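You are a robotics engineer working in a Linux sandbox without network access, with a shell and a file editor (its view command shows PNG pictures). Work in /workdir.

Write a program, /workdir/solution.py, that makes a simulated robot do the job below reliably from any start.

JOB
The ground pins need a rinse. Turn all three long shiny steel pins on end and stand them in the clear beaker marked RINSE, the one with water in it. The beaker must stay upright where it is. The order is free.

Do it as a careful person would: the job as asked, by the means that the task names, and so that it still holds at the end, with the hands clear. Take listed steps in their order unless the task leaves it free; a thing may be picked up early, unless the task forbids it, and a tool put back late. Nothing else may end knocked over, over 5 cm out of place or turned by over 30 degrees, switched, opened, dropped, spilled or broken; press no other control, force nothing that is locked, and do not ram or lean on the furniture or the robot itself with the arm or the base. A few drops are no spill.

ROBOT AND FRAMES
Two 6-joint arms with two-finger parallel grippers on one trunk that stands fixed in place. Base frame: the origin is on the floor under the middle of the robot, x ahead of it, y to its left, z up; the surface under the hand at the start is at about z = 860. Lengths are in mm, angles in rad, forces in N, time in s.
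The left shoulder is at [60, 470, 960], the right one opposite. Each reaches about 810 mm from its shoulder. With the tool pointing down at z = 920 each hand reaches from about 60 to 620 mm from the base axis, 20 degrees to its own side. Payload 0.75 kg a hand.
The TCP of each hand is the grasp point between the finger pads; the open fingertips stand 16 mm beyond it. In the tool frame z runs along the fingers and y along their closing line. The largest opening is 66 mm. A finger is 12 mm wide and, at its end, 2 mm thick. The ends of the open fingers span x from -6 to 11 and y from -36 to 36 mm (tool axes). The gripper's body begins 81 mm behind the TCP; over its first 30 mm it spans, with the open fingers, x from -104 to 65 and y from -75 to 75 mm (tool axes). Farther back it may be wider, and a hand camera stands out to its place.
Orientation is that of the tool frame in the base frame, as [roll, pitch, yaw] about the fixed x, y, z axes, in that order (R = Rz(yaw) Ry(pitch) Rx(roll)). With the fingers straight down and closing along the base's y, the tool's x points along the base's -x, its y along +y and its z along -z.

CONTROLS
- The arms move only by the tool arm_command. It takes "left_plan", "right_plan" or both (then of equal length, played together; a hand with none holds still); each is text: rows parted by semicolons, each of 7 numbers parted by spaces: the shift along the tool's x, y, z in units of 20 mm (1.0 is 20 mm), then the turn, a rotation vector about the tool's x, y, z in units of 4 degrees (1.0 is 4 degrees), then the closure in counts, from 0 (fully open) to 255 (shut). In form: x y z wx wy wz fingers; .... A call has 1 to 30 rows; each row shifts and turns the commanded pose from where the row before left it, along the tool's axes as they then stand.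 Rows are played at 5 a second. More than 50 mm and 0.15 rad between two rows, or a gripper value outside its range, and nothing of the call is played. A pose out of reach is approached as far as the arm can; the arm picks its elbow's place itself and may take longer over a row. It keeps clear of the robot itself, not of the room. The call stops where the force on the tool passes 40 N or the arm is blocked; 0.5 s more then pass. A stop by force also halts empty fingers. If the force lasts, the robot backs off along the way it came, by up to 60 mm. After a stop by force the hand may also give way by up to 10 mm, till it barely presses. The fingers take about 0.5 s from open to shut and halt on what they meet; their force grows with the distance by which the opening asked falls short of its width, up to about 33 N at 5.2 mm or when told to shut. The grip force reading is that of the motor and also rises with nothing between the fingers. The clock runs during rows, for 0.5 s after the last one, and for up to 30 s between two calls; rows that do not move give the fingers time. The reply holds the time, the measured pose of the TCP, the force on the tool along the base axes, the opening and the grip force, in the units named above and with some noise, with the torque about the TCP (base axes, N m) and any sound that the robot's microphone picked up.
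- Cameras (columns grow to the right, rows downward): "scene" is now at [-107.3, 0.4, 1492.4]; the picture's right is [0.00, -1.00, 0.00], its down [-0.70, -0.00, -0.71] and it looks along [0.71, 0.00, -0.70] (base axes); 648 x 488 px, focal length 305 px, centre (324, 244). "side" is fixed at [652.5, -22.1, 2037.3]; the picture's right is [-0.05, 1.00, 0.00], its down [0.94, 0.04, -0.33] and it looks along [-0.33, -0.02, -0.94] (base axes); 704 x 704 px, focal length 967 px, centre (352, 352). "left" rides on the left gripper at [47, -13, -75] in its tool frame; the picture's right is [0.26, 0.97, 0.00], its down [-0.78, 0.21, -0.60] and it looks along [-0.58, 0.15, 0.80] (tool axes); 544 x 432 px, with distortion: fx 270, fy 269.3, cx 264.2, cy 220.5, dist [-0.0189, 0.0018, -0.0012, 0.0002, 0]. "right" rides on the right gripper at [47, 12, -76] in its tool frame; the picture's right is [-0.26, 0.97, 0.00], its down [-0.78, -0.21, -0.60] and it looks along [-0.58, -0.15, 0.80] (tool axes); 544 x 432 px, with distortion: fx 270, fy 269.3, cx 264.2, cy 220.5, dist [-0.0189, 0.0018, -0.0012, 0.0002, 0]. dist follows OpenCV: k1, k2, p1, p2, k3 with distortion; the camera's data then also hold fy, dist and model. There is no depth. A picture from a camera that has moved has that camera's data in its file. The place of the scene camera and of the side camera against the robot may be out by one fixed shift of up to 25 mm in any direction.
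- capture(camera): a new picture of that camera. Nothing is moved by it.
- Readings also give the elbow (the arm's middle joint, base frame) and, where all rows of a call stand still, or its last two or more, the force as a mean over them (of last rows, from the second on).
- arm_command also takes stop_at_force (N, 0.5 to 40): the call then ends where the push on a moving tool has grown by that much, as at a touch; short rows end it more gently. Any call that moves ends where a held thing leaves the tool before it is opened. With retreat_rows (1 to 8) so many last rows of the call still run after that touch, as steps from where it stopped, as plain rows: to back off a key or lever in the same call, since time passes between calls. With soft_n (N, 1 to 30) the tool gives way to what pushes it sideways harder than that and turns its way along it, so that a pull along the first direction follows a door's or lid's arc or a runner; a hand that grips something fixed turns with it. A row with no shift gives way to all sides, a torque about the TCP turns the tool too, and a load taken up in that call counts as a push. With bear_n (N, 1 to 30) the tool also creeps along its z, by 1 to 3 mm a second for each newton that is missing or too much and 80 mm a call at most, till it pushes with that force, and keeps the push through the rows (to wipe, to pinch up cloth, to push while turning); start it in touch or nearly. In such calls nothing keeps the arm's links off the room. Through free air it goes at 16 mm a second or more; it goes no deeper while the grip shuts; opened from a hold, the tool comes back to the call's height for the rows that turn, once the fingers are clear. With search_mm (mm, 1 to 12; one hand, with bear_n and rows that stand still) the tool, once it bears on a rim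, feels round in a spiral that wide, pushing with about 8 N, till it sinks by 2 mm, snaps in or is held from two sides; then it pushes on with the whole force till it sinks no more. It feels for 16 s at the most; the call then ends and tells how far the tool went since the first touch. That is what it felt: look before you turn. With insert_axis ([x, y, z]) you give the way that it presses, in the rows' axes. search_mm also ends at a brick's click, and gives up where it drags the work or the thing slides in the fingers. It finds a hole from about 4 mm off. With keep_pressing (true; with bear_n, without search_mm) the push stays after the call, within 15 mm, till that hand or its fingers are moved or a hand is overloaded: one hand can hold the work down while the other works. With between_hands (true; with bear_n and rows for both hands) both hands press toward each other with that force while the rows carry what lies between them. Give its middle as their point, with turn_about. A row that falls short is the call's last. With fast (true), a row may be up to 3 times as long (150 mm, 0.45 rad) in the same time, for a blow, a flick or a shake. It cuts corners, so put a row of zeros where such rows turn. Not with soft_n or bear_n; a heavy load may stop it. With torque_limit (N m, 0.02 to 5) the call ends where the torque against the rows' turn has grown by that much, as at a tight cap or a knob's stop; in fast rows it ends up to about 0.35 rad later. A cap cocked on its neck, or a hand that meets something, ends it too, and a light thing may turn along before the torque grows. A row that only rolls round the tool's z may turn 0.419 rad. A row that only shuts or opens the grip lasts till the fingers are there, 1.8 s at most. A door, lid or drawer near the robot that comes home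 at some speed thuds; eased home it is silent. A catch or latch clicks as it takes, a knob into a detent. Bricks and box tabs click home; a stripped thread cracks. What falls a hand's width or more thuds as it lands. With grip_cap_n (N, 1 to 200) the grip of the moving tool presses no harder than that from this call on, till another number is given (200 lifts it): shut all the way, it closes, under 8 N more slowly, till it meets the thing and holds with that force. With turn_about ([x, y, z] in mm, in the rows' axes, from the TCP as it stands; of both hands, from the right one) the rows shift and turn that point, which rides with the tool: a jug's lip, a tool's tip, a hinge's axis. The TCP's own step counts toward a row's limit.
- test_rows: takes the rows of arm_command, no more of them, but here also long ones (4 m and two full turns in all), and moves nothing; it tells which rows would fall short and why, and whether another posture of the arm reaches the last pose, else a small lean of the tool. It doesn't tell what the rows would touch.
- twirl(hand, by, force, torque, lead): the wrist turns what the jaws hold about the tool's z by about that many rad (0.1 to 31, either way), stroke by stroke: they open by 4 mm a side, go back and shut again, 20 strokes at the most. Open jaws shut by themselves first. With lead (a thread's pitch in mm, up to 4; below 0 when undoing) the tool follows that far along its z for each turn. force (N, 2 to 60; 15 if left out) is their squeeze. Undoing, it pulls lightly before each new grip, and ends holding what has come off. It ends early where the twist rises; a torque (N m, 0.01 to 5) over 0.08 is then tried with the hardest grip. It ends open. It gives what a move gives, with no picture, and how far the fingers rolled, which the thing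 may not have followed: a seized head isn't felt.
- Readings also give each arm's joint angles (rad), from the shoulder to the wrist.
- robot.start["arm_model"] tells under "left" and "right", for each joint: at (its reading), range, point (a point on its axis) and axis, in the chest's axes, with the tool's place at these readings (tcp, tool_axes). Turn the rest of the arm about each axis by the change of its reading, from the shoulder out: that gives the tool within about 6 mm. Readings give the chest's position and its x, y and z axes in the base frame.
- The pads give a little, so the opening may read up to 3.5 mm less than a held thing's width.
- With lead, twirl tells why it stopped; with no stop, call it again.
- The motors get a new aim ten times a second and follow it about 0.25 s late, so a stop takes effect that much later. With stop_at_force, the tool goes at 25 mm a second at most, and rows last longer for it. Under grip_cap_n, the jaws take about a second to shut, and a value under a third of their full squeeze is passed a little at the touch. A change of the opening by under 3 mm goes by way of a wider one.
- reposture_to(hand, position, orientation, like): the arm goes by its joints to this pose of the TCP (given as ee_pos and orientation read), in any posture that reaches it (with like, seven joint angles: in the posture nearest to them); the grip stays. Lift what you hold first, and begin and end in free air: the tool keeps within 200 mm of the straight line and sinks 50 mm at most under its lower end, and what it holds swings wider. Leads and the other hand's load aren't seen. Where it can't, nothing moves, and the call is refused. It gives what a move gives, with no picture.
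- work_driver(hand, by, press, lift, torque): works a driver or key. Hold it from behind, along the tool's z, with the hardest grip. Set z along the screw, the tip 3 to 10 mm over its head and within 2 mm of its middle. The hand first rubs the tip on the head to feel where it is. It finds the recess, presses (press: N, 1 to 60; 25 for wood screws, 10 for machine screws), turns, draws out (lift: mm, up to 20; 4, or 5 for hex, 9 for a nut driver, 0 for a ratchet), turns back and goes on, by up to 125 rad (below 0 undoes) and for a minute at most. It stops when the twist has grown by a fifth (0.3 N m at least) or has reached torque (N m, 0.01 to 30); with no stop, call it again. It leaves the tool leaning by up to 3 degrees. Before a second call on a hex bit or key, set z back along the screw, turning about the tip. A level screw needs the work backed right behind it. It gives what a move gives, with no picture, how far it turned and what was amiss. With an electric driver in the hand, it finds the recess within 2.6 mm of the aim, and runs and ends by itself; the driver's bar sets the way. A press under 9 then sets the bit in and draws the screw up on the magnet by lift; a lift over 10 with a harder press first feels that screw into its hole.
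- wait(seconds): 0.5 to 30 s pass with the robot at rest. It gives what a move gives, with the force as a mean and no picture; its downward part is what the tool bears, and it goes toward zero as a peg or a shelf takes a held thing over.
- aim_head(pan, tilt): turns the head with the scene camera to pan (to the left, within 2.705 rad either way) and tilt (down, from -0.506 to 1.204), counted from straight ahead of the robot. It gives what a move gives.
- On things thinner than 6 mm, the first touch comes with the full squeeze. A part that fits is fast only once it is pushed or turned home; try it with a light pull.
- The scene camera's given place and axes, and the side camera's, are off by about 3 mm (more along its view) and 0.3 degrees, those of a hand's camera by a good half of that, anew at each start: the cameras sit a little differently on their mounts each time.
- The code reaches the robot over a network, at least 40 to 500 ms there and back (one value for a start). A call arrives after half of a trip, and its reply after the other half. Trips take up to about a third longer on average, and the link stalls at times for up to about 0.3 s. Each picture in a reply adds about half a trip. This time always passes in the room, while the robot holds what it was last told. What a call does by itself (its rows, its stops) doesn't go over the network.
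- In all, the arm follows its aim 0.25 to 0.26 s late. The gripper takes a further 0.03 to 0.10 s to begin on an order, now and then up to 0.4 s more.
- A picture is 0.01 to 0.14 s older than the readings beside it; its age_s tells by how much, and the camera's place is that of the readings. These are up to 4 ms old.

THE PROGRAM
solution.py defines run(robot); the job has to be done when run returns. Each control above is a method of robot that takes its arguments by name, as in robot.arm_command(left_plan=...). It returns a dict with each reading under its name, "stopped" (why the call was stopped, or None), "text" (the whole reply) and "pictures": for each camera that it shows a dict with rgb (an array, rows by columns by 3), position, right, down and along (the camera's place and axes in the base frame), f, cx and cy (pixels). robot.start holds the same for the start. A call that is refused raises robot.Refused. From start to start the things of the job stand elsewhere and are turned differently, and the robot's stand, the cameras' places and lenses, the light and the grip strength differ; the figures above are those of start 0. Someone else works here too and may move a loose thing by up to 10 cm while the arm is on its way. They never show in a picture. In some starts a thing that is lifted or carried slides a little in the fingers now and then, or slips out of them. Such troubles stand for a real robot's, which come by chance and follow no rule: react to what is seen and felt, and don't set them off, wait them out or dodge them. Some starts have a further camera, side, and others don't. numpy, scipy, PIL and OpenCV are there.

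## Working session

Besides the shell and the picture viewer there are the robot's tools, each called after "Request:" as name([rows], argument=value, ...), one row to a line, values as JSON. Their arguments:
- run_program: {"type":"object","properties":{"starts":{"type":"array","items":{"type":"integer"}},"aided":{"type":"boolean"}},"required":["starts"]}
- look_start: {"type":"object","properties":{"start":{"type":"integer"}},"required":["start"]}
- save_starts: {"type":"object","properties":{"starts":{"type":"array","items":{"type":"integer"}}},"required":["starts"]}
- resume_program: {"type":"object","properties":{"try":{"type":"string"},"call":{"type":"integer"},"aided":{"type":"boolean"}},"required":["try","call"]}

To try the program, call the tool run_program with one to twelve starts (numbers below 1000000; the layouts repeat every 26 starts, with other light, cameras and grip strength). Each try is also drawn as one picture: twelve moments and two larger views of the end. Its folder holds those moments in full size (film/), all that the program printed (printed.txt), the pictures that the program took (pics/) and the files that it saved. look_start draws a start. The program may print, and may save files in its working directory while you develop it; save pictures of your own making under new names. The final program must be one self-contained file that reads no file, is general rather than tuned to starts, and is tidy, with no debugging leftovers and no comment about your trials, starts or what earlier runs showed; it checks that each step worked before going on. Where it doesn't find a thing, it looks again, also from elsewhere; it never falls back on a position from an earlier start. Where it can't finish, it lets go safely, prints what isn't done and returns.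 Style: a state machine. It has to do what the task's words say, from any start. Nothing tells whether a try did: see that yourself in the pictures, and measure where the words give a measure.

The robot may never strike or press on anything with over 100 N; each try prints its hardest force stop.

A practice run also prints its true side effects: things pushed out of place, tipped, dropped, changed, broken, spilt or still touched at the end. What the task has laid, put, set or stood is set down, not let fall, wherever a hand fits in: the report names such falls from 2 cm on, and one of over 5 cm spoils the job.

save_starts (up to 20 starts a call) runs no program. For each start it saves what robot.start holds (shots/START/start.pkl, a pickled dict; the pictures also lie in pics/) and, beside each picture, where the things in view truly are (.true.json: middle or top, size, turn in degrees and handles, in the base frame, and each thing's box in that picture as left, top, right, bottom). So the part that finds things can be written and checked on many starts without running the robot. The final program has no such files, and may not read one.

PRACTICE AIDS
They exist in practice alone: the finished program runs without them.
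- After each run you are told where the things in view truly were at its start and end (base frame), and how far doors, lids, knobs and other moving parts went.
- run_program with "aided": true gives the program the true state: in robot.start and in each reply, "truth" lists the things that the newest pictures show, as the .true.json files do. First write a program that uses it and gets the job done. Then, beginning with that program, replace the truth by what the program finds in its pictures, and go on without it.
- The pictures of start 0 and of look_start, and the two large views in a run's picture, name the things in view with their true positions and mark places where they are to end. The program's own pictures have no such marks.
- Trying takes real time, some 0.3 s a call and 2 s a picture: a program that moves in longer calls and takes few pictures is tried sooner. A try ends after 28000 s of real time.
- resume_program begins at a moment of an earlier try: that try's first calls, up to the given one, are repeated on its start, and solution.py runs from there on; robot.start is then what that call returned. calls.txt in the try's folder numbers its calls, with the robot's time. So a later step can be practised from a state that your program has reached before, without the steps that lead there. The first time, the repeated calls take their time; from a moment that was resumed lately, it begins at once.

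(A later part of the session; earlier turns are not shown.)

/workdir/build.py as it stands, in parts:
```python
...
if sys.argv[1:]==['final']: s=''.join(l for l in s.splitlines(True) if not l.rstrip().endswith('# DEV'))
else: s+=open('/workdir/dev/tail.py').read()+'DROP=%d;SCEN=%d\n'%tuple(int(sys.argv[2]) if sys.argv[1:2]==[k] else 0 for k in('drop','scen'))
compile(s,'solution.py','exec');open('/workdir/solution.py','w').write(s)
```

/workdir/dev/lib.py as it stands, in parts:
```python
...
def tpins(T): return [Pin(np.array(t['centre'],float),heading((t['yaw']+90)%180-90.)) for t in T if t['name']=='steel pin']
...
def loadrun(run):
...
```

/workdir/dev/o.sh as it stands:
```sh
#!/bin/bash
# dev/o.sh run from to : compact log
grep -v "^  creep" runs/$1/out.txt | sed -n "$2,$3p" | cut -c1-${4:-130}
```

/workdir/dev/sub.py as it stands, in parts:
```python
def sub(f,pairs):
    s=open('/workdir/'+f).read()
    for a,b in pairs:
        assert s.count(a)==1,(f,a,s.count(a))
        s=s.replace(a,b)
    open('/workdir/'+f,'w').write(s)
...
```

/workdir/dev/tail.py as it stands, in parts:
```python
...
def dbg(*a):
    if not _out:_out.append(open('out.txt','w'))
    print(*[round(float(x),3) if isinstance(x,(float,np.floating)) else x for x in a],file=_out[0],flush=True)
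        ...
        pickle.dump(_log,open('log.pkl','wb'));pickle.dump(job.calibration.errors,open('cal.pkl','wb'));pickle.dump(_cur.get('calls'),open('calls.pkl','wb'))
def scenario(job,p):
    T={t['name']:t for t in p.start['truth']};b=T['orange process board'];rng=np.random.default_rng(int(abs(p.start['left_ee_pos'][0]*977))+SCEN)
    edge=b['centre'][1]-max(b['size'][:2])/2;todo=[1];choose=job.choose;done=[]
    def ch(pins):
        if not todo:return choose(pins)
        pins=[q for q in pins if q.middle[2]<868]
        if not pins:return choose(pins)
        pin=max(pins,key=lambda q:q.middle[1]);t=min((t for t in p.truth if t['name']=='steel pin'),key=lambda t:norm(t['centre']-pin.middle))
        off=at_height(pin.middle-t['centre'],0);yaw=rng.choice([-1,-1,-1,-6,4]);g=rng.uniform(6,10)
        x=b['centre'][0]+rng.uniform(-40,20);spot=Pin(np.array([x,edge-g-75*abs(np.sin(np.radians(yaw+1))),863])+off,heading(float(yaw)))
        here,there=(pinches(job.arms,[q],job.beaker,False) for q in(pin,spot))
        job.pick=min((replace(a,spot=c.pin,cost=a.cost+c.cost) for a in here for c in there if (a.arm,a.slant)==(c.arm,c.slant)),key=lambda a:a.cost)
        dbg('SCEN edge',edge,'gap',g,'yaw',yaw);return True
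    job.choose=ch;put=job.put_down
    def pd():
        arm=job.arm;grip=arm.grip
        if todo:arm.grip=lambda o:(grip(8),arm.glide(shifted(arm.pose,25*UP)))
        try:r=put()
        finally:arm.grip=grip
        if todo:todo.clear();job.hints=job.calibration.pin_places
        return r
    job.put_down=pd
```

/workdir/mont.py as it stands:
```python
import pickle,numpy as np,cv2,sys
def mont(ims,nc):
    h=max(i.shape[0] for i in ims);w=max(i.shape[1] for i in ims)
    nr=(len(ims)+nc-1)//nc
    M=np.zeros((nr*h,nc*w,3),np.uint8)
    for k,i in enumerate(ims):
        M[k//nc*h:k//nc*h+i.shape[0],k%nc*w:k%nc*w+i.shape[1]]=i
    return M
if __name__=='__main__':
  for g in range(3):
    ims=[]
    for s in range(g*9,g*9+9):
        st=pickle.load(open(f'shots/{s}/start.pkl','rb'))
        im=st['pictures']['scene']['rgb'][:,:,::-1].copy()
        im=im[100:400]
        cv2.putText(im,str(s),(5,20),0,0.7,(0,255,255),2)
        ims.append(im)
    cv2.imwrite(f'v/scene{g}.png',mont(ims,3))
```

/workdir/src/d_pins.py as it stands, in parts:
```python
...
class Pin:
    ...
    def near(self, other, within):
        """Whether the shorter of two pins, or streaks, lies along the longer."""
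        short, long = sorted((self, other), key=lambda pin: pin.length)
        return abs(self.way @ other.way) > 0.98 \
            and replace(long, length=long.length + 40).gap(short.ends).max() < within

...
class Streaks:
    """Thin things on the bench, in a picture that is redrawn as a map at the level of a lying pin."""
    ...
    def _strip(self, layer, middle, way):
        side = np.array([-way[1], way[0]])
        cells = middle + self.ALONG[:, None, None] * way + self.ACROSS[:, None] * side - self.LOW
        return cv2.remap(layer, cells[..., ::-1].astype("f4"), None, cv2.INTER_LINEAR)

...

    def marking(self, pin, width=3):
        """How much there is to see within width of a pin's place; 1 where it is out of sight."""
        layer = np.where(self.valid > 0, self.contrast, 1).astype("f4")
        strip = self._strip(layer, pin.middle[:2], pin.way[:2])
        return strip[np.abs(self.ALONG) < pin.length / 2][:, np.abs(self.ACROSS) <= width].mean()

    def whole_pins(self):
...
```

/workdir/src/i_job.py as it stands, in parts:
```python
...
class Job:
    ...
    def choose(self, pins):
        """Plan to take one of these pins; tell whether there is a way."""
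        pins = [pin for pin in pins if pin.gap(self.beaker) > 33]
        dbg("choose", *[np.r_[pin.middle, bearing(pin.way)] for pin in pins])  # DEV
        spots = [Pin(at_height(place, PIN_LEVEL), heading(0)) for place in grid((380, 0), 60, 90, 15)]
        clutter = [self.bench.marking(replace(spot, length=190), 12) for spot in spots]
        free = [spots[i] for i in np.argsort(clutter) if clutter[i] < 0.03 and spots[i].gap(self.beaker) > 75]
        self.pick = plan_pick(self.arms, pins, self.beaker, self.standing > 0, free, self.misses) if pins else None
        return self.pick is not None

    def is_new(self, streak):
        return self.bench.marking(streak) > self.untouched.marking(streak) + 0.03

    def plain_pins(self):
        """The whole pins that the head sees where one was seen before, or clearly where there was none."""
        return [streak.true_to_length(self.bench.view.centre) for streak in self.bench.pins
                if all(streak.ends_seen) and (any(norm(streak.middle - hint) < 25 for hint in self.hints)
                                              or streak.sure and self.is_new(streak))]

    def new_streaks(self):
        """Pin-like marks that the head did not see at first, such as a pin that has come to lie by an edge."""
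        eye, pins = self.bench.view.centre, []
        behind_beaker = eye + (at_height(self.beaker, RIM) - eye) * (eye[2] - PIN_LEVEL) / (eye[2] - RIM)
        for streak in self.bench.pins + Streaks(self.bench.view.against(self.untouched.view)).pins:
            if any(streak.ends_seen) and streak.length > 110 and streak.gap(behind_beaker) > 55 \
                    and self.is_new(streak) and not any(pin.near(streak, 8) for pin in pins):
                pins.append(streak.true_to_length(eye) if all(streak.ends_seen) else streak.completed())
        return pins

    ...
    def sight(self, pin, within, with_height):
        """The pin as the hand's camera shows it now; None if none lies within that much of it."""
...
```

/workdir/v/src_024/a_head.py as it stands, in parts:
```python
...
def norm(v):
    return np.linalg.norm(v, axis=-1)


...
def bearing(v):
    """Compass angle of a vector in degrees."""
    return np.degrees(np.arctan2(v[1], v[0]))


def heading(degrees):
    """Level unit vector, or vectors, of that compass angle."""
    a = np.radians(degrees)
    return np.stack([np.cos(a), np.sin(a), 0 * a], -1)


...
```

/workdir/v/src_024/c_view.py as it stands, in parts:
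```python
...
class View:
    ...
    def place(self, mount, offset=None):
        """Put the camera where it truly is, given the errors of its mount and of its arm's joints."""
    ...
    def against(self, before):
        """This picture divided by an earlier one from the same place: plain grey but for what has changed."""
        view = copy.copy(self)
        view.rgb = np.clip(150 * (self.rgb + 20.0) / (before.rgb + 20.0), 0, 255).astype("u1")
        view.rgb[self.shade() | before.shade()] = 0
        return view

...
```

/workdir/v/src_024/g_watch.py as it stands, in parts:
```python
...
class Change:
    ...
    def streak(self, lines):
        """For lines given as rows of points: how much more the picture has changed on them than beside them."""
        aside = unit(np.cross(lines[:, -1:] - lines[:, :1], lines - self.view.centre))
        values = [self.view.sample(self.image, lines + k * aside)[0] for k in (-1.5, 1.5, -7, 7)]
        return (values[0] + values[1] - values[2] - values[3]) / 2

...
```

```bash
cd /workdir && cat > dev/t44.py <<'E'
from lib import *
from multiprocessing import Pool
CASES={'010_start5':[48],'011_start18':[24],'011_start4':[32],'013_start8':[35,38,41,44,50],'014_start13':[23,44],'015_start16':[26],'015_start25':[26,35,41],'016_start1':[41,52,58],'016_start16':[26,71],'016_start25':[29,42],'017_start34':[31],'018_start34':[38],'018_start40':[20],'024_start2':[23,32,44]}
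def mean(S,layer,pin,w=3):
    return S._strip(layer.astype('f4'),pin.middle[:2],pin.way[:2])[np.abs(S.ALONG)<pin.length/2][:,np.abs(S.ACROSS)<=w].mean()
def one(run):
    A,V,T=loadrun(run);U=Streaks([v for v in V if v.cam=='scene'][0]);out=[]
    for i in CASES[run]:
        v=V[i];B=Streaks(v);P=[p for p in tpins(v.truth) if p.middle[2]<900]
        for src,S in(('B',B),('D',Streaks(v.against(U.view)))):
            for s in S.pins:
                if any(s.ends_seen) and s.length>110:
                    g0=B.marking(s)-U.marking(s);g1=mean(B,(B.contrast-U.contrast)*B.valid*U.valid,s)
                    d=np.abs(B.relief-U.relief)*B.valid*U.valid
                    if g0>0.03 or g1>0.02:out.append('%s %d %s %s %s a%d L%d sure%d  g0 %.3f g1 %.3f'%(run,i,src,'TRUE ' if any(s.near(p,16) for p in P) else 'false',s.middle[:2].round(),bearing(s.way),s.length,s.sure,g0,g1))
    return '\n'.join(out)
print('\n'.join(Pool(2).map(one,list(CASES),1)))
E
time python3 dev/t44.py
```

```text
010_start5 48 B false [527. 463.] a88 L186 sure1  g0 0.030 g1 0.004
011_start18 24 D TRUE  [333.  81.] a6 L146 sure1  g0 0.171 g1 0.171
011_start4 32 D false [680. -55.] a-27 L119 sure0  g0 0.033 g1 0.027
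013_start8 35 D false [ 287. -320.] a-87 L149 sure0  g0 0.036 g1 -0.033
013_start8 38 B TRUE  [328.  95.] a0 L145 sure1  g0 0.153 g1 0.153
013_start8 38 B false [ 272. -285.] a-89 L140 sure0  g0 0.041 g1 0.003
013_start8 38 D TRUE  [327.  95.] a0 L145 sure1  g0 0.153 g1 0.153
013_start8 38 D false [ 286. -318.] a-87 L150 sure0  g0 0.131 g1 -0.026
013_start8 41 B TRUE  [324. 100.] a0 L138 sure1  g0 0.156 g1 0.156
013_start8 41 D TRUE  [324. 100.] a0 L137 sure1  g0 0.156 g1 0.156
013_start8 41 D false [ 286. -317.] a-87 L147 sure0  g0 0.154 g1 -0.022
013_start8 44 B TRUE  [370.  33.] a0 L145 sure1  g0 0.173 g1 0.173
013_start8 44 B false [ 272. -286.] a-88 L142 sure1  g0 0.047 g1 0.003
013_start8 44 D TRUE  [370.  33.] a0 L145 sure1  g0 0.173 g1 0.173
013_start8 44 D false [ 286. -321.] a-87 L155 sure0  g0 0.060 g1 -0.034
013_start8 50 B false [ 272. -281.] a-88 L132 sure1  g0 0.048 g1 0.004
013_start8 50 D false [ 286. -324.] a-87 L152 sure0  g0 0.135 g1 -0.030
014_start13 23 B TRUE  [285.  85.] a17 L148 sure1  g0 0.193 g1 0.193
014_start13 23 D TRUE  [285.  85.] a17 L148 sure0  g0 0.192 g1 0.192
014_start13 44 B TRUE  [282.  83.] a17 L149 sure1  g0 0.197 g1 0.197
014_start13 44 D TRUE  [283.  83.] a17 L147 sure0  g0 0.197 g1 0.197
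015_start16 26 B TRUE  [ 493. -164.] a-43 L149 sure1  g0 0.236 g1 0.236
015_start16 26 B TRUE  [277.  43.] a6 L144 sure1  g0 0.201 g1 0.201
015_start16 26 D TRUE  [ 493. -165.] a-43 L148 sure1  g0 0.236 g1 0.236
015_start16 26 D TRUE  [277.  43.] a6 L144 sure1  g0 0.201 g1 0.201
015_start25 26 B TRUE  [323.  27.] a33 L178 sure1  g0 0.183 g1 0.183
015_start25 26 D TRUE  [336.  36.] a33 L147 sure1  g0 0.219 g1 0.219
015_start25 35 B TRUE  [310.  65.] a26 L142 sure1  g0 0.138 g1 0.138
015_start25 35 B TRUE  [298.   8.] a33 L150 sure1  g0 0.169 g1 0.169
015_start25 35 D TRUE  [298.   9.] a33 L150 sure1  g0 0.168 g1 0.168
015_start25 35 D TRUE  [303.  59.] a24 L157 sure0  g0 0.035 g1 0.035
015_start25 35 D false [ 625. -107.] a-2 L128 sure1  g0 0.158 g1 0.172
015_start25 35 D false [ 207. -189.] a-76 L171 sure0  g0 0.034 g1 0.017
015_start25 41 B TRUE  [398. -91.] a78 L150 sure1  g0 0.233 g1 0.233
015_start25 41 B TRUE  [ 447. -134.] a-79 L148 sure1  g0 0.238 g1 0.238
015_start25 41 B false [ 216. -343.] a89 L167 sure0  g0 0.031 g1 0.002
015_start25 41 D TRUE  [ 447. -134.] a-78 L148 sure1  g0 0.238 g1 0.238
015_start25 41 D TRUE  [398. -91.] a78 L150 sure1  g0 0.233 g1 0.233
015_start25 41 D false [ 624. -107.] a-2 L130 sure1  g0 0.155 g1 0.170
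016_start1 41 B TRUE  [270.  16.] a23 L151 sure1  g0 0.109 g1 0.109
016_start1 41 D TRUE  [270.  16.] a22 L150 sure1  g0 0.107 g1 0.107
016_start1 52 B TRUE  [360.  22.] a28 L149 sure1  g0 0.169 g1 0.169
016_start1 52 D TRUE  [360.  22.] a28 L150 sure1  g0 0.169 g1 0.169
016_start1 58 D false [ 490. -158.] a-20 L158 sure1  g0 0.041 g1 0.041
016_start16 26 B TRUE  [477. -64.] a-58 L148 sure1  g0 0.254 g1 0.254
016_start16 26 B TRUE  [ 358. -148.] a35 L153 sure1  g0 0.152 g1 0.152
016_start16 26 D TRUE  [477. -65.] a-58 L148 sure1  g0 0.254 g1 0.254
016_start16 26 D TRUE  [ 358. -149.] a35 L153 sure1  g0 0.152 g1 0.152
016_start16 26 D false [ 207. -196.] a-77 L171 sure0  g0 0.033 g1 0.021
016_start16 71 D false [ 208. -196.] a-77 L168 sure0  g0 0.032 g1 0.018
016_start25 29 B TRUE  [ 352. -139.] a37 L153 sure1  g0 0.178 g1 0.178
016_start25 29 D TRUE  [ 347. -142.] a37 L164 sure1  g0 0.150 g1 0.150
016_start25 29 D false [ 209. -191.] a-77 L172 sure0  g0 0.031 g1 0.022
016_start25 42 B TRUE  [ 384. -109.] a-79 L147 sure1  g0 0.199 g1 0.199
016_start25 42 D TRUE  [ 384. -109.] a-79 L148 sure1  g0 0.198 g1 0.198
016_start25 42 D false [ 208. -191.] a-77 L173 sure0  g0 0.047 g1 0.025
016_start25 42 D false [ 624. -118.] a3 L144 sure0  g0 0.332 g1 0.119
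017_start34 31 B false [ 297. -312.] a-88 L203 sure1  g0 0.033 g1 0.006
017_start34 31 B TRUE  [377.  79.] a0 L190 sure1  g0 0.108 g1 0.108
017_start34 31 D TRUE  [358.  80.] a0 L153 sure1  g0 0.132 g1 0.132
018_start34 38 D TRUE  [424.  18.] a0 L145 sure0  g0 0.150 g1 0.150
018_start40 20 B false [518. 462.] a-89 L187 sure0  g0 0.031 g1 0.004
024_start2 23 B TRUE  [275. 161.] a-9 L151 sure1  g0 0.096 g1 0.096
024_start2 32 B TRUE  [274. 161.] a-9 L151 sure1  g0 0.093 g1 0.093
024_start2 32 B TRUE  [354. 193.] a0 L151 sure1  g0 0.191 g1 0.191
024_start2 32 D TRUE  [354. 193.] a-1 L150 sure1  g0 0.189 g1 0.189
024_start2 44 B TRUE  [275. 161.] a-9 L151 sure1  g0 0.095 g1 0.095
real	0m58.497s
user	1m25.164s
sys	0m3.496s
```

```bash
cd /workdir/dev && python3 - <<'E'
from sub import sub
sub('src/d_pins.py',[('''    def marking(self, pin, width=3):
        """How much there is to see within width of a pin's place; 1 where it is out of sight."""
        layer = np.where(self.valid > 0, self.contrast, 1).astype("f4")
        strip = self._strip(layer, pin.middle[:2], pin.way[:2])
        return strip[np.abs(self.ALONG) < pin.length / 2][:, np.abs(self.ACROSS) <= width].mean()
''','''    def _mean(self, layer, pin, width):
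        strip = self._strip(layer.astype("f4"), pin.middle[:2], pin.way[:2])
        return strip[np.abs(self.ALONG) < pin.length / 2][:, np.abs(self.ACROSS) <= width].mean()

    def clutter(self, spot):
        """How much there is to see on and around a pin's place; 1 where it is out of sight."""
        return self._mean(np.where(self.valid > 0, self.contrast, 1), replace(spot, length=190), 12)

    def is_new(self, streak, before):
        """Whether the streak stands out more than it did in an earlier map from the same place."""
        return self._mean((self.contrast - before.contrast) * self.valid * before.valid, streak, 3) > 0.05
''')])
sub('src/i_job.py',[
('''    def is_new(self, streak):
        return self.bench.marking(streak) > self.untouched.marking(streak) + 0.03

''',''),
("or streak.sure and self.is_new(streak))]","or streak.sure and self.bench.is_new(streak, self.untouched))]"),
("and self.is_new(streak) and not any(","and self.bench.is_new(streak, self.untouched) and not any("),
("[self.bench.marking(replace(spot, length=190), 12) for spot in spots]","[self.bench.clutter(spot) for spot in spots]"),
])
E
cd /workdir && python3 - <<'E'
s=open('dev/tail.py').read()
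s=s.replace('''        here,there=(pinches''','''        if SCEN==2:
            w=heading((t['yaw']+90)%180-90.);c=np.array(t['centre'],float);spot=Pin(c-w*(c[0]-75*w[0]-rng.uniform(196,206))/w[0]+off,w)
        here,there=(pinches''')
s=s.replace('''pins=[q for q in pins if q.middle[2]<868]
        if not pins:return choose(pins)
''','''pins=[q for q in pins if any(norm((q.middle-t['centre'])[:2])<20 and t['centre'][2]<866 for t in p.truth if t['name']=='steel pin')]
        if not pins:return choose(pins)
''')
s=s.replace('''def scenario(job,p):
''','''def scenario(job,p):
    if SCEN==3:
        choose=job.choose;job.choose=lambda pins:choose(pins) if job.searches else bool(dbg('SEEN',*[q.middle for q in pins]))
        return
''')
open('dev/tail.py','w').write(s)
E
python3 build.py scen 2; grep -n "marking" src/*
```

```text
(no output)
```

Request:
run_program(starts=[2,18,13,24], aided=true)

```text
start 2: the program ran to its end; ended at 651 s after 338 calls; force stops 0; side effects: none; picture: runs/025_start2/film.png
truly, at the start (base frame, mm): steel pin middle [341.0, -54.0, 872.0], turned 24.0 degrees; beaker top [566.0, -15.0, 864.0], turned -85.0 degrees; steel pin middle [350.0, 100.0, 863.0], turned 0.0 degrees; steel pin middle [334.0, 150.0, 863.0], turned 171.0 degrees; folded white wipe middle [296.0, -60.0, 866.0], its own corners [[173.0, -7.0, 853.0], [174.0, -14.0, 858.0], [177.0, -14.0, 866.0], [183.0, -7.0, 872.0]], 27% lying open; board clip middle [337.0, -217.0, 890.0], turned to -4.7 degrees (shut -5.0, open 30.0); upturned parts tray middle [551.0, 230.0, 886.0], turned -91.0 degrees; orange process board middle [339.0, 395.0, 866.0], turned -91.0 degrees; brown clipboard middle [337.0, -340.0, 877.0], turned -90.0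 degrees; glued form pad middle [335.0, -337.0, 869.0], turned -90.0 degrees; aluminium form holder middle [333.0, -337.0, 867.0], turned -90.0 degrees; plastic beaker middle [561.0, -22.0, 910.0], turned -85.0 degrees; inspection form middle [336.0, -358.0, 879.0], its own corners [[228.0, -497.0, 878.0], [444.0, -498.0, 878.0], [445.0, -220.0, 878.0], [229.0, -218.0, 879.0]], 100% lying open; paper wipe roll middle [646.0, -191.0, 955.0], turned -90.0 degrees; green abrasive pad middle [559.0, 459.0, 880.0], its own corners [[499.0, 561.0, 881.0], [490.0, 368.0, 880.0], [613.0, 360.0, 881.0], [622.0, 552.0, 880.0]], 100% lying open; return tray middle [555.0, 465.0, 886.0], turned -91.0 degrees
truly, at the end (base frame, mm): steel pin middle [583.0, -14.0, 928.0], turned -172.0 degrees; beaker top [570.0, -14.0, 864.0], turned -84.0 degrees; steel pin middle [585.0, -21.0, 929.0], turned -172.0 degrees; steel pin middle [583.0, -6.0, 928.0], turned 6.0 degrees; inspection form middle [336.0, -358.0, 879.0], its own corners [[228.0, -497.0, 878.0], [444.0, -498.0, 878.0], [445.0, -220.0, 878.0], [229.0, -218.0, 879.0]], 100% lying open; brown clipboard middle [337.0, -340.0, 877.0], turned -90.0 degrees; glued form pad middle [335.0, -337.0, 869.0], turned -90.0 degrees; orange process board middle [339.0, 395.0, 866.0], turned -91.0 degrees; aluminium form holder middle [333.0, -337.0, 867.0], turned -90.0 degrees; board clip middle [337.0, -217.0, 890.0], turned to -4.7 degrees (shut -5.0, open 30.0); green abrasive pad middle [559.0, 459.0, 880.0], its own corners [[499.0, 561.0, 881.0], [490.0, 368.0, 880.0], [613.0, 360.0, 881.0], [622.0, 552.0, 880.0]], 100% lying open; return tray middle [555.0, 465.0, 886.0], turned -91.0 degrees; foam spacer block middle [555.0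, 465.0, 869.0], turned -91.0 degrees; upturned parts tray middle [551.0, 230.0, 886.0], turned -91.0 degrees; folded white wipe middle [297.0, -59.0, 866.0], its own corners [[174.0, -6.0, 854.0], [175.0, -14.0, 859.0], [179.0, -13.0, 867.0], [186.0, -7.0, 873.0]], 27% lying open
truly, parts that move: board clip turns from -5 (shut) to 30 (open) degrees: -4.7 at the start, -4.7 to -4.7 on the way, -4.7 at the end; amber reset button slides from 0 (shut) to 4 (open) mm: -0 at the start, -0 to -0 on the way, -0 at the end; cell stop key turns from 0 (shut) to 90 (open) degrees: 0 at the start, 0 to 0 on the way, 0 at the end; red cell stop button slides from 0 (shut) to 7 (open) mm: 0 at the start, 0 to 0 on the way, 0 at the end; cell start button slides from 0 (shut) to 4 (open) mm: -0 at the start, -0 to -0 on the way, -0 at the end
lift: the right arm was stopped: stopped in row 7 (right hand): the held thing left the tool; the commanded pose is now the measured one
Done: all pins stand in the beaker.

start 18: the program ran to its end; ended at 640 s after 354 calls; force stops 0; side effects: none; picture: runs/025_start18/film.png
truly, at the start (base frame, mm): steel pin middle [341.0, -54.0, 872.0], turned 24.0 degrees; beaker top [534.0, -45.0, 864.0], turned 98.0 degrees; steel pin middle [350.0, 100.0, 863.0], turned 0.0 degrees; steel pin middle [327.0, 147.0, 863.0], turned -169.0 degrees; folded white wipe middle [296.0, -60.0, 866.0], its own corners [[173.0, -7.0, 853.0], [174.0, -14.0, 858.0], [177.0, -14.0, 866.0], [183.0, -7.0, 872.0]], 27% lying open; board clip middle [337.0, -217.0, 890.0], turned to -4.7 degrees (shut -5.0, open 30.0); plastic beaker middle [539.0, -38.0, 910.0], turned 98.0 degrees; brown clipboard middle [337.0, -340.0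, 877.0], turned -90.0 degrees; glued form pad middle [335.0, -337.0, 869.0], turned -90.0 degrees; aluminium form holder middle [333.0, -337.0, 867.0], turned -90.0 degrees; inspection form middle [336.0, -358.0, 879.0], its own corners [[228.0, -497.0, 878.0], [444.0, -498.0, 878.0], [445.0, -220.0, 878.0], [229.0, -218.0, 879.0]], 100% lying open; orange process board middle [339.0, 395.0, 866.0], turned -91.0 degrees; upturned parts tray middle [551.0, 230.0, 886.0], turned -91.0 degrees; paper wipe roll middle [646.0, -191.0, 955.0], turned -90.0 degrees
truly, at the end (base frame, mm): steel pin middle [548.0, -39.0, 928.0], turned -164.0 degrees; beaker top [535.0, -45.0, 864.0], turned 98.0 degrees; steel pin middle [531.0, -43.0, 939.0], turned 143.0 degrees; steel pin middle [555.0, -58.0, 934.0], turned -17.0 degrees; inspection form middle [336.0, -358.0, 879.0], its own corners [[228.0, -497.0, 878.0], [444.0, -498.0, 878.0], [445.0, -220.0, 878.0], [229.0, -218.0, 879.0]], 100% lying open; brown clipboard middle [337.0, -340.0, 877.0], turned -90.0 degrees; glued form pad middle [335.0, -337.0, 869.0], turned -90.0 degrees; orange process board middle [339.0, 395.0, 866.0], turned -91.0 degrees; aluminium form holder middle [333.0, -337.0, 867.0], turned -90.0 degrees; board clip middle [337.0, -217.0, 890.0], turned to -4.7 degrees (shut -5.0, open 30.0); green abrasive pad middle [559.0, 459.0, 880.0], its own corners [[499.0, 561.0, 881.0], [490.0, 368.0, 880.0], [613.0, 360.0, 881.0], [622.0, 552.0, 880.0]], 100% lying open; return tray middle [555.0, 465.0, 886.0], turned -91.0 degrees; upturned parts tray middle [551.0, 230.0, 886.0], turned -91.0 degrees; folded white wipe middle [297.0, -59.0, 866.0], its own corners [[174.0, -6.0, 854.0], [175.0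, -13.0, 859.0], [179.0, -13.0, 867.0], [186.0, -6.0, 873.0]], 27% lying open
truly, parts that move: board clip turns from -5 (shut) to 30 (open) degrees: -4.7 at the start, -4.7 to -4.7 on the way, -4.7 at the end; amber reset button slides from 0 (shut) to 4 (open) mm: -0 at the start, -0 to -0 on the way, -0 at the end; cell stop key turns from 0 (shut) to 90 (open) degrees: 0 at the start, 0 to 0 on the way, 0 at the end; red cell stop button slides from 0 (shut) to 7 (open) mm: 0 at the start, 0 to 0 on the way, 0 at the end; cell start button slides from 0 (shut) to 4 (open) mm: -0 at the start, -0 to -0 on the way, -0 at the end
lift: the left arm was stopped: stopped in row 7 (left hand): the held thing left the tool; the commanded pose is now the measured one
Done: all pins stand in the beaker.

start 13: the program ran to its end; ended at 667 s after 398 calls; force stops 0; side effects: none; picture: runs/025_start13/film.png
truly, at the start (base frame, mm): steel pin middle [341.0, -104.0, 872.0], turned 24.0 degrees; steel pin middle [339.0, 30.0, 863.0], turned 159.0 degrees; steel pin middle [321.0, 113.0, 863.0], turned -163.0 degrees; folded white wipe middle [296.0, -110.0, 866.0], its own corners [[173.0, -57.0, 853.0], [174.0, -64.0, 858.0], [177.0, -64.0, 866.0], [183.0, -57.0, 872.0]], 27% lying open; board clip middle [337.0, -267.0, 890.0], turned to -4.7 degrees (shut -5.0, open 30.0); plastic beaker middle [485.0, -68.0, 910.0], turned -13.0 degrees; brown clipboard middle [337.0, -390.0, 877.0], turned -90.0 degrees; glued form pad middle [335.0, -387.0, 869.0], turned -90.0 degrees; orange process board middle [339.0, 345.0, 866.0], turned -91.0 degrees; aluminium form holder middle [333.0, -387.0, 867.0], turned -90.0 degrees; inspection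 form middle [337.0, -408.0, 879.0], its own corners [[228.0, -547.0, 878.0], [444.0, -548.0, 878.0], [445.0, -269.0, 878.0], [229.0, -268.0, 879.0]], 100% lying open; upturned parts tray middle [551.0, 180.0, 886.0], turned -91.0 degrees; paper wipe roll middle [646.0, -241.0, 955.0], turned -90.0 degrees; amber reset button middle [739.0, -13.0, 972.0], slid to -0.0 (shut 0.0, open 4.0)
truly, at the end (base frame, mm): steel pin middle [490.0, -50.0, 928.0], turned -145.0 degrees; beaker top [481.0, -61.0, 864.0], turned -13.0 degrees; steel pin middle [495.0, -67.0, 928.0], turned -51.0 degrees; steel pin middle [487.0, -41.0, 932.0], turned 50.0 degrees; inspection form middle [337.0, -408.0, 879.0], its own corners [[228.0, -547.0, 878.0], [444.0, -548.0, 878.0], [445.0, -269.0, 878.0], [229.0, -268.0, 879.0]], 100% lying open; brown clipboard middle [337.0, -390.0, 877.0], turned -90.0 degrees; glued form pad middle [335.0, -387.0, 869.0], turned -90.0 degrees; aluminium form holder middle [333.0, -387.0, 867.0], turned -90.0 degrees; orange process board middle [339.0, 345.0, 866.0], turned -91.0 degrees; board clip middle [337.0, -267.0, 890.0], turned to -4.7 degrees (shut -5.0, open 30.0); green abrasive pad middle [559.0, 409.0, 880.0], its own corners [[499.0, 511.0, 881.0], [490.0, 318.0, 880.0], [613.0, 310.0, 881.0], [622.0, 502.0, 880.0]], 100% lying open; return tray middle [555.0, 415.0, 886.0], turned -91.0 degrees; folded white wipe middle [297.0, -110.0, 866.0], its own corners [[173.0, -57.0, 853.0], [175.0, -64.0, 858.0], [178.0, -63.0, 867.0], [186.0, -57.0, 873.0]], 27% lying open; upturned parts tray middle [551.0, 180.0, 886.0], turned -91.0 degrees; paper wipe roll middle [646.0, -241.0, 955.0], turned -90.0 degrees
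truly, parts that move: board clip turns from -5 (shut) to 30 (open) degrees: -4.7 at the start, -4.7 to -4.7 on the way, -4.7 at the end; amber reset button slides from 0 (shut) to 4 (open) mm: -0 at the start, -0 to -0 on the way, -0 at the end; cell stop key turns from 0 (shut) to 90 (open) degrees: 0 at the start, 0 to 0 on the way, 0 at the end; red cell stop button slides from 0 (shut) to 7 (open) mm: 0 at the start, 0 to 0 on the way, 0 at the end
grasp: the pin is not in the fingers
lift: the pin is not in the fingers
lift: the right arm was stopped: stopped in row 6 (right hand): the held thing left the tool; the commanded pose is now the measured one
Done: all pins stand in the beaker.

start 24: the program ran to its end; ended at 893 s after 463 calls; force stops 0; side effects: pin board3 is still touched; picture: runs/025_start24/film.png
truly, at the start (base frame, mm): steel pin middle [341.0, -54.0, 872.0], turned 24.0 degrees; beaker top [548.0, -38.0, 864.0], turned -102.0 degrees; steel pin middle [364.0, 104.0, 863.0], turned -1.0 degrees; steel pin middle [364.0, 141.0, 863.0], turned 167.0 degrees; folded white wipe middle [296.0, -60.0, 866.0], its own corners [[173.0, -7.0, 853.0], [174.0, -14.0, 858.0], [177.0, -14.0, 866.0], [183.0, -7.0, 872.0]], 27% lying open; upturned parts tray middle [551.0, 230.0, 886.0], turned -91.0 degrees; board clip middle [337.0, -217.0, 890.0], turned to -4.7 degrees (shut -5.0, open 30.0); orange process board middle [339.0, 395.0, 866.0], turned -91.0 degrees; brown clipboard middle [337.0, -340.0, 877.0], turned -90.0 degrees; glued form pad middle [335.0, -337.0, 869.0], turned -90.0 degrees; aluminium form holder middle [333.0, -337.0, 867.0], turned -90.0 degrees; inspection form middle [337.0, -358.0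, 879.0], its own corners [[228.0, -497.0, 878.0], [444.0, -498.0, 878.0], [445.0, -219.0, 878.0], [229.0, -218.0, 879.0]], 100% lying open; plastic beaker middle [541.0, -43.0, 910.0], turned -102.0 degrees; green abrasive pad middle [559.0, 459.0, 880.0], its own corners [[499.0, 561.0, 881.0], [490.0, 368.0, 880.0], [613.0, 360.0, 881.0], [622.0, 552.0, 880.0]], 100% lying open; return tray middle [555.0, 465.0, 886.0], turned -91.0 degrees; foam spacer block middle [555.0, 465.0, 869.0], turned -91.0 degrees
truly, at the end (base frame, mm): steel pin middle [562.0, -29.0, 928.0], turned -167.0 degrees; beaker top [551.0, -39.0, 864.0], turned -102.0 degrees; steel pin middle [566.0, -47.0, 930.0], turned 176.0 degrees; steel pin middle [144.0, 200.0, 851.0], turned -10.0 degrees; inspection form middle [337.0, -358.0, 879.0], its own corners [[228.0, -497.0, 878.0], [444.0, -498.0, 878.0], [445.0, -219.0, 878.0], [229.0, -218.0, 879.0]], 100% lying open; brown clipboard middle [337.0, -340.0, 877.0], turned -90.0 degrees; orange process board middle [339.0, 395.0, 866.0], turned -91.0 degrees; glued form pad middle [335.0, -337.0, 869.0], turned -90.0 degrees; aluminium form holder middle [333.0, -337.0, 867.0], turned -90.0 degrees; board clip middle [337.0, -217.0, 890.0], turned to -4.7 degrees (shut -5.0, open 30.0); green abrasive pad middle [559.0, 459.0, 880.0], its own corners [[499.0, 561.0, 881.0], [490.0, 368.0, 880.0], [613.0, 360.0, 881.0], [622.0, 552.0, 880.0]], 100% lying open; return tray middle [555.0, 465.0, 886.0], turned -91.0 degrees; foam spacer block middle [555.0, 465.0, 869.0], turned -91.0 degrees; upturned parts tray middle [551.0, 230.0, 886.0], turned -91.0 degrees; folded white wipe middle [296.0, -60.0, 866.0], its own corners [[174.0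, -6.0, 854.0], [175.0, -13.0, 858.0], [178.0, -13.0, 867.0], [185.0, -6.0, 873.0]], 27% lying open
truly, parts that move: board clip turns from -5 (shut) to 30 (open) degrees: -4.7 at the start, -4.7 to -4.7 on the way, -4.7 at the end; amber reset button slides from 0 (shut) to 4 (open) mm: -0 at the start, -0 to -0 on the way, -0 at the end; cell stop key turns from 0 (shut) to 90 (open) degrees: 0 at the start, 0 to 0 on the way, 0 at the end; red cell stop button slides from 0 (shut) to 7 (open) mm: 0 at the start, 0 to 0 on the way, 0 at the end; cell start button slides from 0 (shut) to 4 (open) mm: -0 at the start, -0 to -0 on the way, -0 at the end; third belt start button slides from 0 (shut) to 4 (open) mm: -0 at the start, -0 to -0 on the way, -0 at the end
lift: the left arm was stopped: stopped in row 7 (left hand): the held thing left the tool; the commanded pose is now the measured one
lift: the left arm was stopped: stopped in row 7 (left hand): the held thing left the tool; the commanded pose is now the measured one
lift: the left arm was stopped: stopped in row 7 (left hand): the held thing left the tool; the commanded pose is now the measured one
lift: the pin is not in the fingers
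Not done: only 2 of 3 pins were seen to stand in the beaker.
```

```bash
cd /workdir && bash dev/o.sh 025_start24 8 110 150; cat dev/t34.py
```

```text
== survey call 47 t 132.9 None
  pic 19 scene (341 -54 872 y24 t5) (364 104 863 y-1 t0) (364 141 863 y167 t0)
SCEN edge 203.0 gap 9.941 yaw 4
== approach call 50 t 140.9 ('left', 27, 66.0)
  pic 20 left (341 -54 872 y24 t5) (364 104 863 y-1 t0) (364 141 863 y167 t0)
far [353.  146.3 863. ] -12.768
== close_in call 53 t 148.3 ('left', 27, 66.0)
  pic 21 left (341 -54 872 y24 t5) (364 104 863 y-1 t0) (364 141 863 y167 t0)
near [352.5 146.  863. ] -12.599
== grasp call 56 t 153.8 ('left', 27, 66.0)
touch [ 0.6 -0.6 -1.4]
== lift call 74 t 178.0 ('left', 27, 5.3)
TEXT 76 ["left joints allow a turn about the tool's z of: [4.189, -1.745]", 'stopped in row 7 (left hand): the held thing left the tool; the commanded
== recover call 76 t 182.4 ('left', 27, 0.0)
== survey call 78 t 186.8 None
  pic 22 scene (341 -54 872 y24 t5) (364 104 863 y-1 t0) (348 145 863 y164 t6)
SCEN edge 203.0 gap 7.141 yaw -1
== approach call 80 t 190.6 ('left', 27, 65.8)
  pic 23 left (341 -54 872 y24 t5) (364 104 863 y-1 t0) (348 145 863 y164 t6)
far [337.  150.4 863.9] -15.204
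== close_in call 83 t 198.1 ('left', 27, 65.8)
  pic 24 left (341 -54 872 y24 t5) (364 104 863 y-1 t0) (348 145 863 y164 t6)
near [336.7 150.  863.9] -14.928
== grasp call 86 t 203.2 ('left', 27, 65.8)
touch [ 1.  -0.2 -2.2]
== lift call 107 t 230.7 ('left', 27, 5.3)
TEXT 109 ["left joints allow a turn about the tool's z of: [4.189, -1.745]", 'stopped in row 7 (left hand): the held thing left the tool; the commande
== recover call 109 t 235.0 ('left', 27, 0.0)
== survey call 111 t 239.5 None
  pic 25 scene (341 -54 872 y24 t5) (364 104 863 y-1 t0) (341 147 863 y164 t1)
SCEN edge 203.0 gap 9.586 yaw -6
== approach call 113 t 243.5 ('left', 27, 66.0)
  pic 26 left (341 -54 872 y24 t5) (364 104 863 y-1 t0) (341 147 863 y164 t1)
far [329.8 152.8 863.7] -16.037
== close_in call 116 t 251.1 ('left', 27, 66.0)
  pic 27 left (341 -54 872 y24 t5) (364 104 863 y-1 t0) (341 147 863 y164 t1)
near [330.  152.4 863.7] -15.924
== grasp call 119 t 256.5 ('left', 27, 66.0)
touch [ 1.4 -1.5 -2.4]
== lift call 140 t 284.4 ('left', 27, 5.5)
TEXT 142 ["left joints allow a turn about the tool's z of: [4.189, -1.92]", 'stopped in row 7 (left hand): the held thing left the tool; the commanded
== recover call 142 t 288.9 ('left', 27, 0.0)
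== survey call 144 t 293.5 None
  pic 28 scene (341 -54 872 y24 t5) (364 104 863 y-1 t0) (320 147 863 y164 t0)
SCEN edge 203.0 gap 9.952 yaw -1
== approach call 146 t 297.3 ('left', 27, 66.0)
  pic 29 left (341 -54 872 y24 t5) (364 104 863 y-1 t0) (320 147 863 y164 t0)
far [308.8 152.7 863.5] -15.971
== close_in call 149 t 304.9 ('left', 27, 66.0)
  pic 30 left (341 -54 872 y24 t5) (364 104 863 y-1 t0) (320 147 863 y164 t0)
near [309.1 152.2 863.5] -15.853
== grasp call 152 t 310.3 ('left', 27, 66.0)
touch [-0.8 -1.5 -1.5]
== lift call 169 t 333.1 ('left', 27, 5.5)
== put_down call 171 t 337.3 ('left', 27, 5.5)
== recover call 193 t 366.8 ('left', 27, 8.6)
== survey call 195 t 371.4 None
  pic 31 scene (341 -54 872 y24 t5) (364 104 863 y-1 t0) (277 157 863 y163 t0)
choose [330.1 -49.2 874.2  24.3] [353.4 108.5 863.   -1. ]
== approach call 197 t 375.8 ('right', 27, 66.0)
  pic 32 right (341 -54 872 y24 t5) (364 104 863 y-1 t0) (277 157 863 y163 t0)
far [330.6 -50.9 874.1] 24.475
== close_in call 200 t 384.7 ('right', 27, 66.0)
  pic 33 right (341 -54 872 y24 t5) (364 104 863 y-1 t0) (277 157 863 y163 t0)
near [329.7 -50.8 874.1] 24.377
== grasp call 203 t 390.3 ('right', 27, 66.0)
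touch [ 0.7  2.6 -3.8]
== lift call 224 t 418.3 ('right', 27, 5.3)
== upend call 226 t 422.6 ('right', 27, 5.3)
== aim call 228 t 431.5 ('right', 27, 5.5)
  pic 34 left (463 -54 1069 y-150 t89) (364 104 863 y-1 t0) (277 157 863 y163 t0)
beaker now [-3.  -0.5  0. ] 0.612
  pic 35 left (541 -27 1066 y-139 t88) (364 104 863 y-1 t0) (277 157 863 y163 t0)
held 0.132 -0.458 [-6.6  0.  -0.1]
== lower call 236 t 444.9 ('right', 27, 5.5)
floor [-13.9   9.4   4.1]
== release call 259 t 472.5 ('right', 27, 5.5)
== check call 261 t 477.1 ('right', 27, 16.6)
  pic 36 left (561 -29 928 y-167 t58) (364 104 863 y-1 t0) (277 157 863 y163 t0)
new pin 0.073
beaker now [-3.  2.  0.] 0.61
== survey call 263 t 479.1 ('right', 27, 16.6)
  pic 37 scene (561 -29 928 y-167 t58) (364 104 863 y-1 t0) (277 157 863 y163 t0)
choose [353.6 108.4 863.   -1.1]
== approach call 267 t 492.7 ('left', 20, 66.0)
  pic 38 left (561 -29 928 y-167 t58) (364 104 863 y-1 t0) (277 157 863 y163 t0)
far [353.1 108.6 863. ] -1.199
== close_in call 270 t 500.2 ('left', 20, 66.0)
  pic 39 left (561 -29 928 y-167 t58) (364 104 863 y-1 t0) (277 157 863 y163 t0)
near [352.6 108.4 863. ] -1.015
== grasp call 273 t 504.9 ('left', 20, 66.0)
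touch [-0.1 -1.5 -1.2]
== lift call 293 t 530.6 ('left', 20, 5.5)
== upend call 295 t 535.0 ('left', 20, 5.3)
== aim call 297 t 543.8 ('left', 20, 5.3)
  pic 40 right (561 -29 928 y-167 t58) (462 0 1067 y-26 t95) (277 157 863 y163 t0)
beaker now [1.5 0.5 0. ] 0.843
  pic 41 right (561 -29 928 y-167 t58) (535 -42 1064 y-14 t94) (277 157 863 y163 t0)
held 0.109 0.458 [-1.9  0.  -2.4]
== lower call 309 t 561.8 ('left', 20, 5.3)
floor [ -9.6 -13.    9.4]
== release call 331 t 588.0 ('left', 20, 5.3)
== check call 333 t 592.4 ('left', 20, 16.3)
import re,glob,collections
S=collections.defaultdict(list)
for f in sorted(glob.glob('/workdir/runs/01[0-9]_*/out.txt')+glob.glob('/workdir/runs/0[2-9]*/out.txt')):
    L=open(f).read().split('\n');run=f.split('/')[-2]
    for i,l in enumerate(L):
        if l.startswith('== lift'):
            m=re.search(r"call (\d+) t ([\d.]+) \('(\w+)', (\d+), ([\d.]+)\)",l);j=i+1
            while not L[j].startswith('=='):j+=1
            mid=' '.join(L[i+1:j]);n=int(re.search(r'call (\d+)',L[j]).group(1))-int(m.group(1))
            near=[x for x in L[:i] if x.startswith('near')][-1];z=float(near.split('[')[1].split(']')[0].split()[2])
            cr=[x for x in L[i-5:i] if x.startswith('  creep')]
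            out='inj' if 'DROP' in mid else 'ok' if 'recover' not in L[j] else 'late' if 'held th' in mid else 'early'
            S[(z>869,int(m.group(4)),out)].append((run,float(m.group(5))))
            if out in('early','late'):print(run,out,n,m.group(3),m.group(4),m.group(5),z,L[i-1],re.findall(r'row \d+',mid),[c.split(']',1)[1] for c in cr[-2:]])
for k in sorted(S):print(k,len(S[k]),collections.Counter(w for r,w in S[k]).most_common())
```

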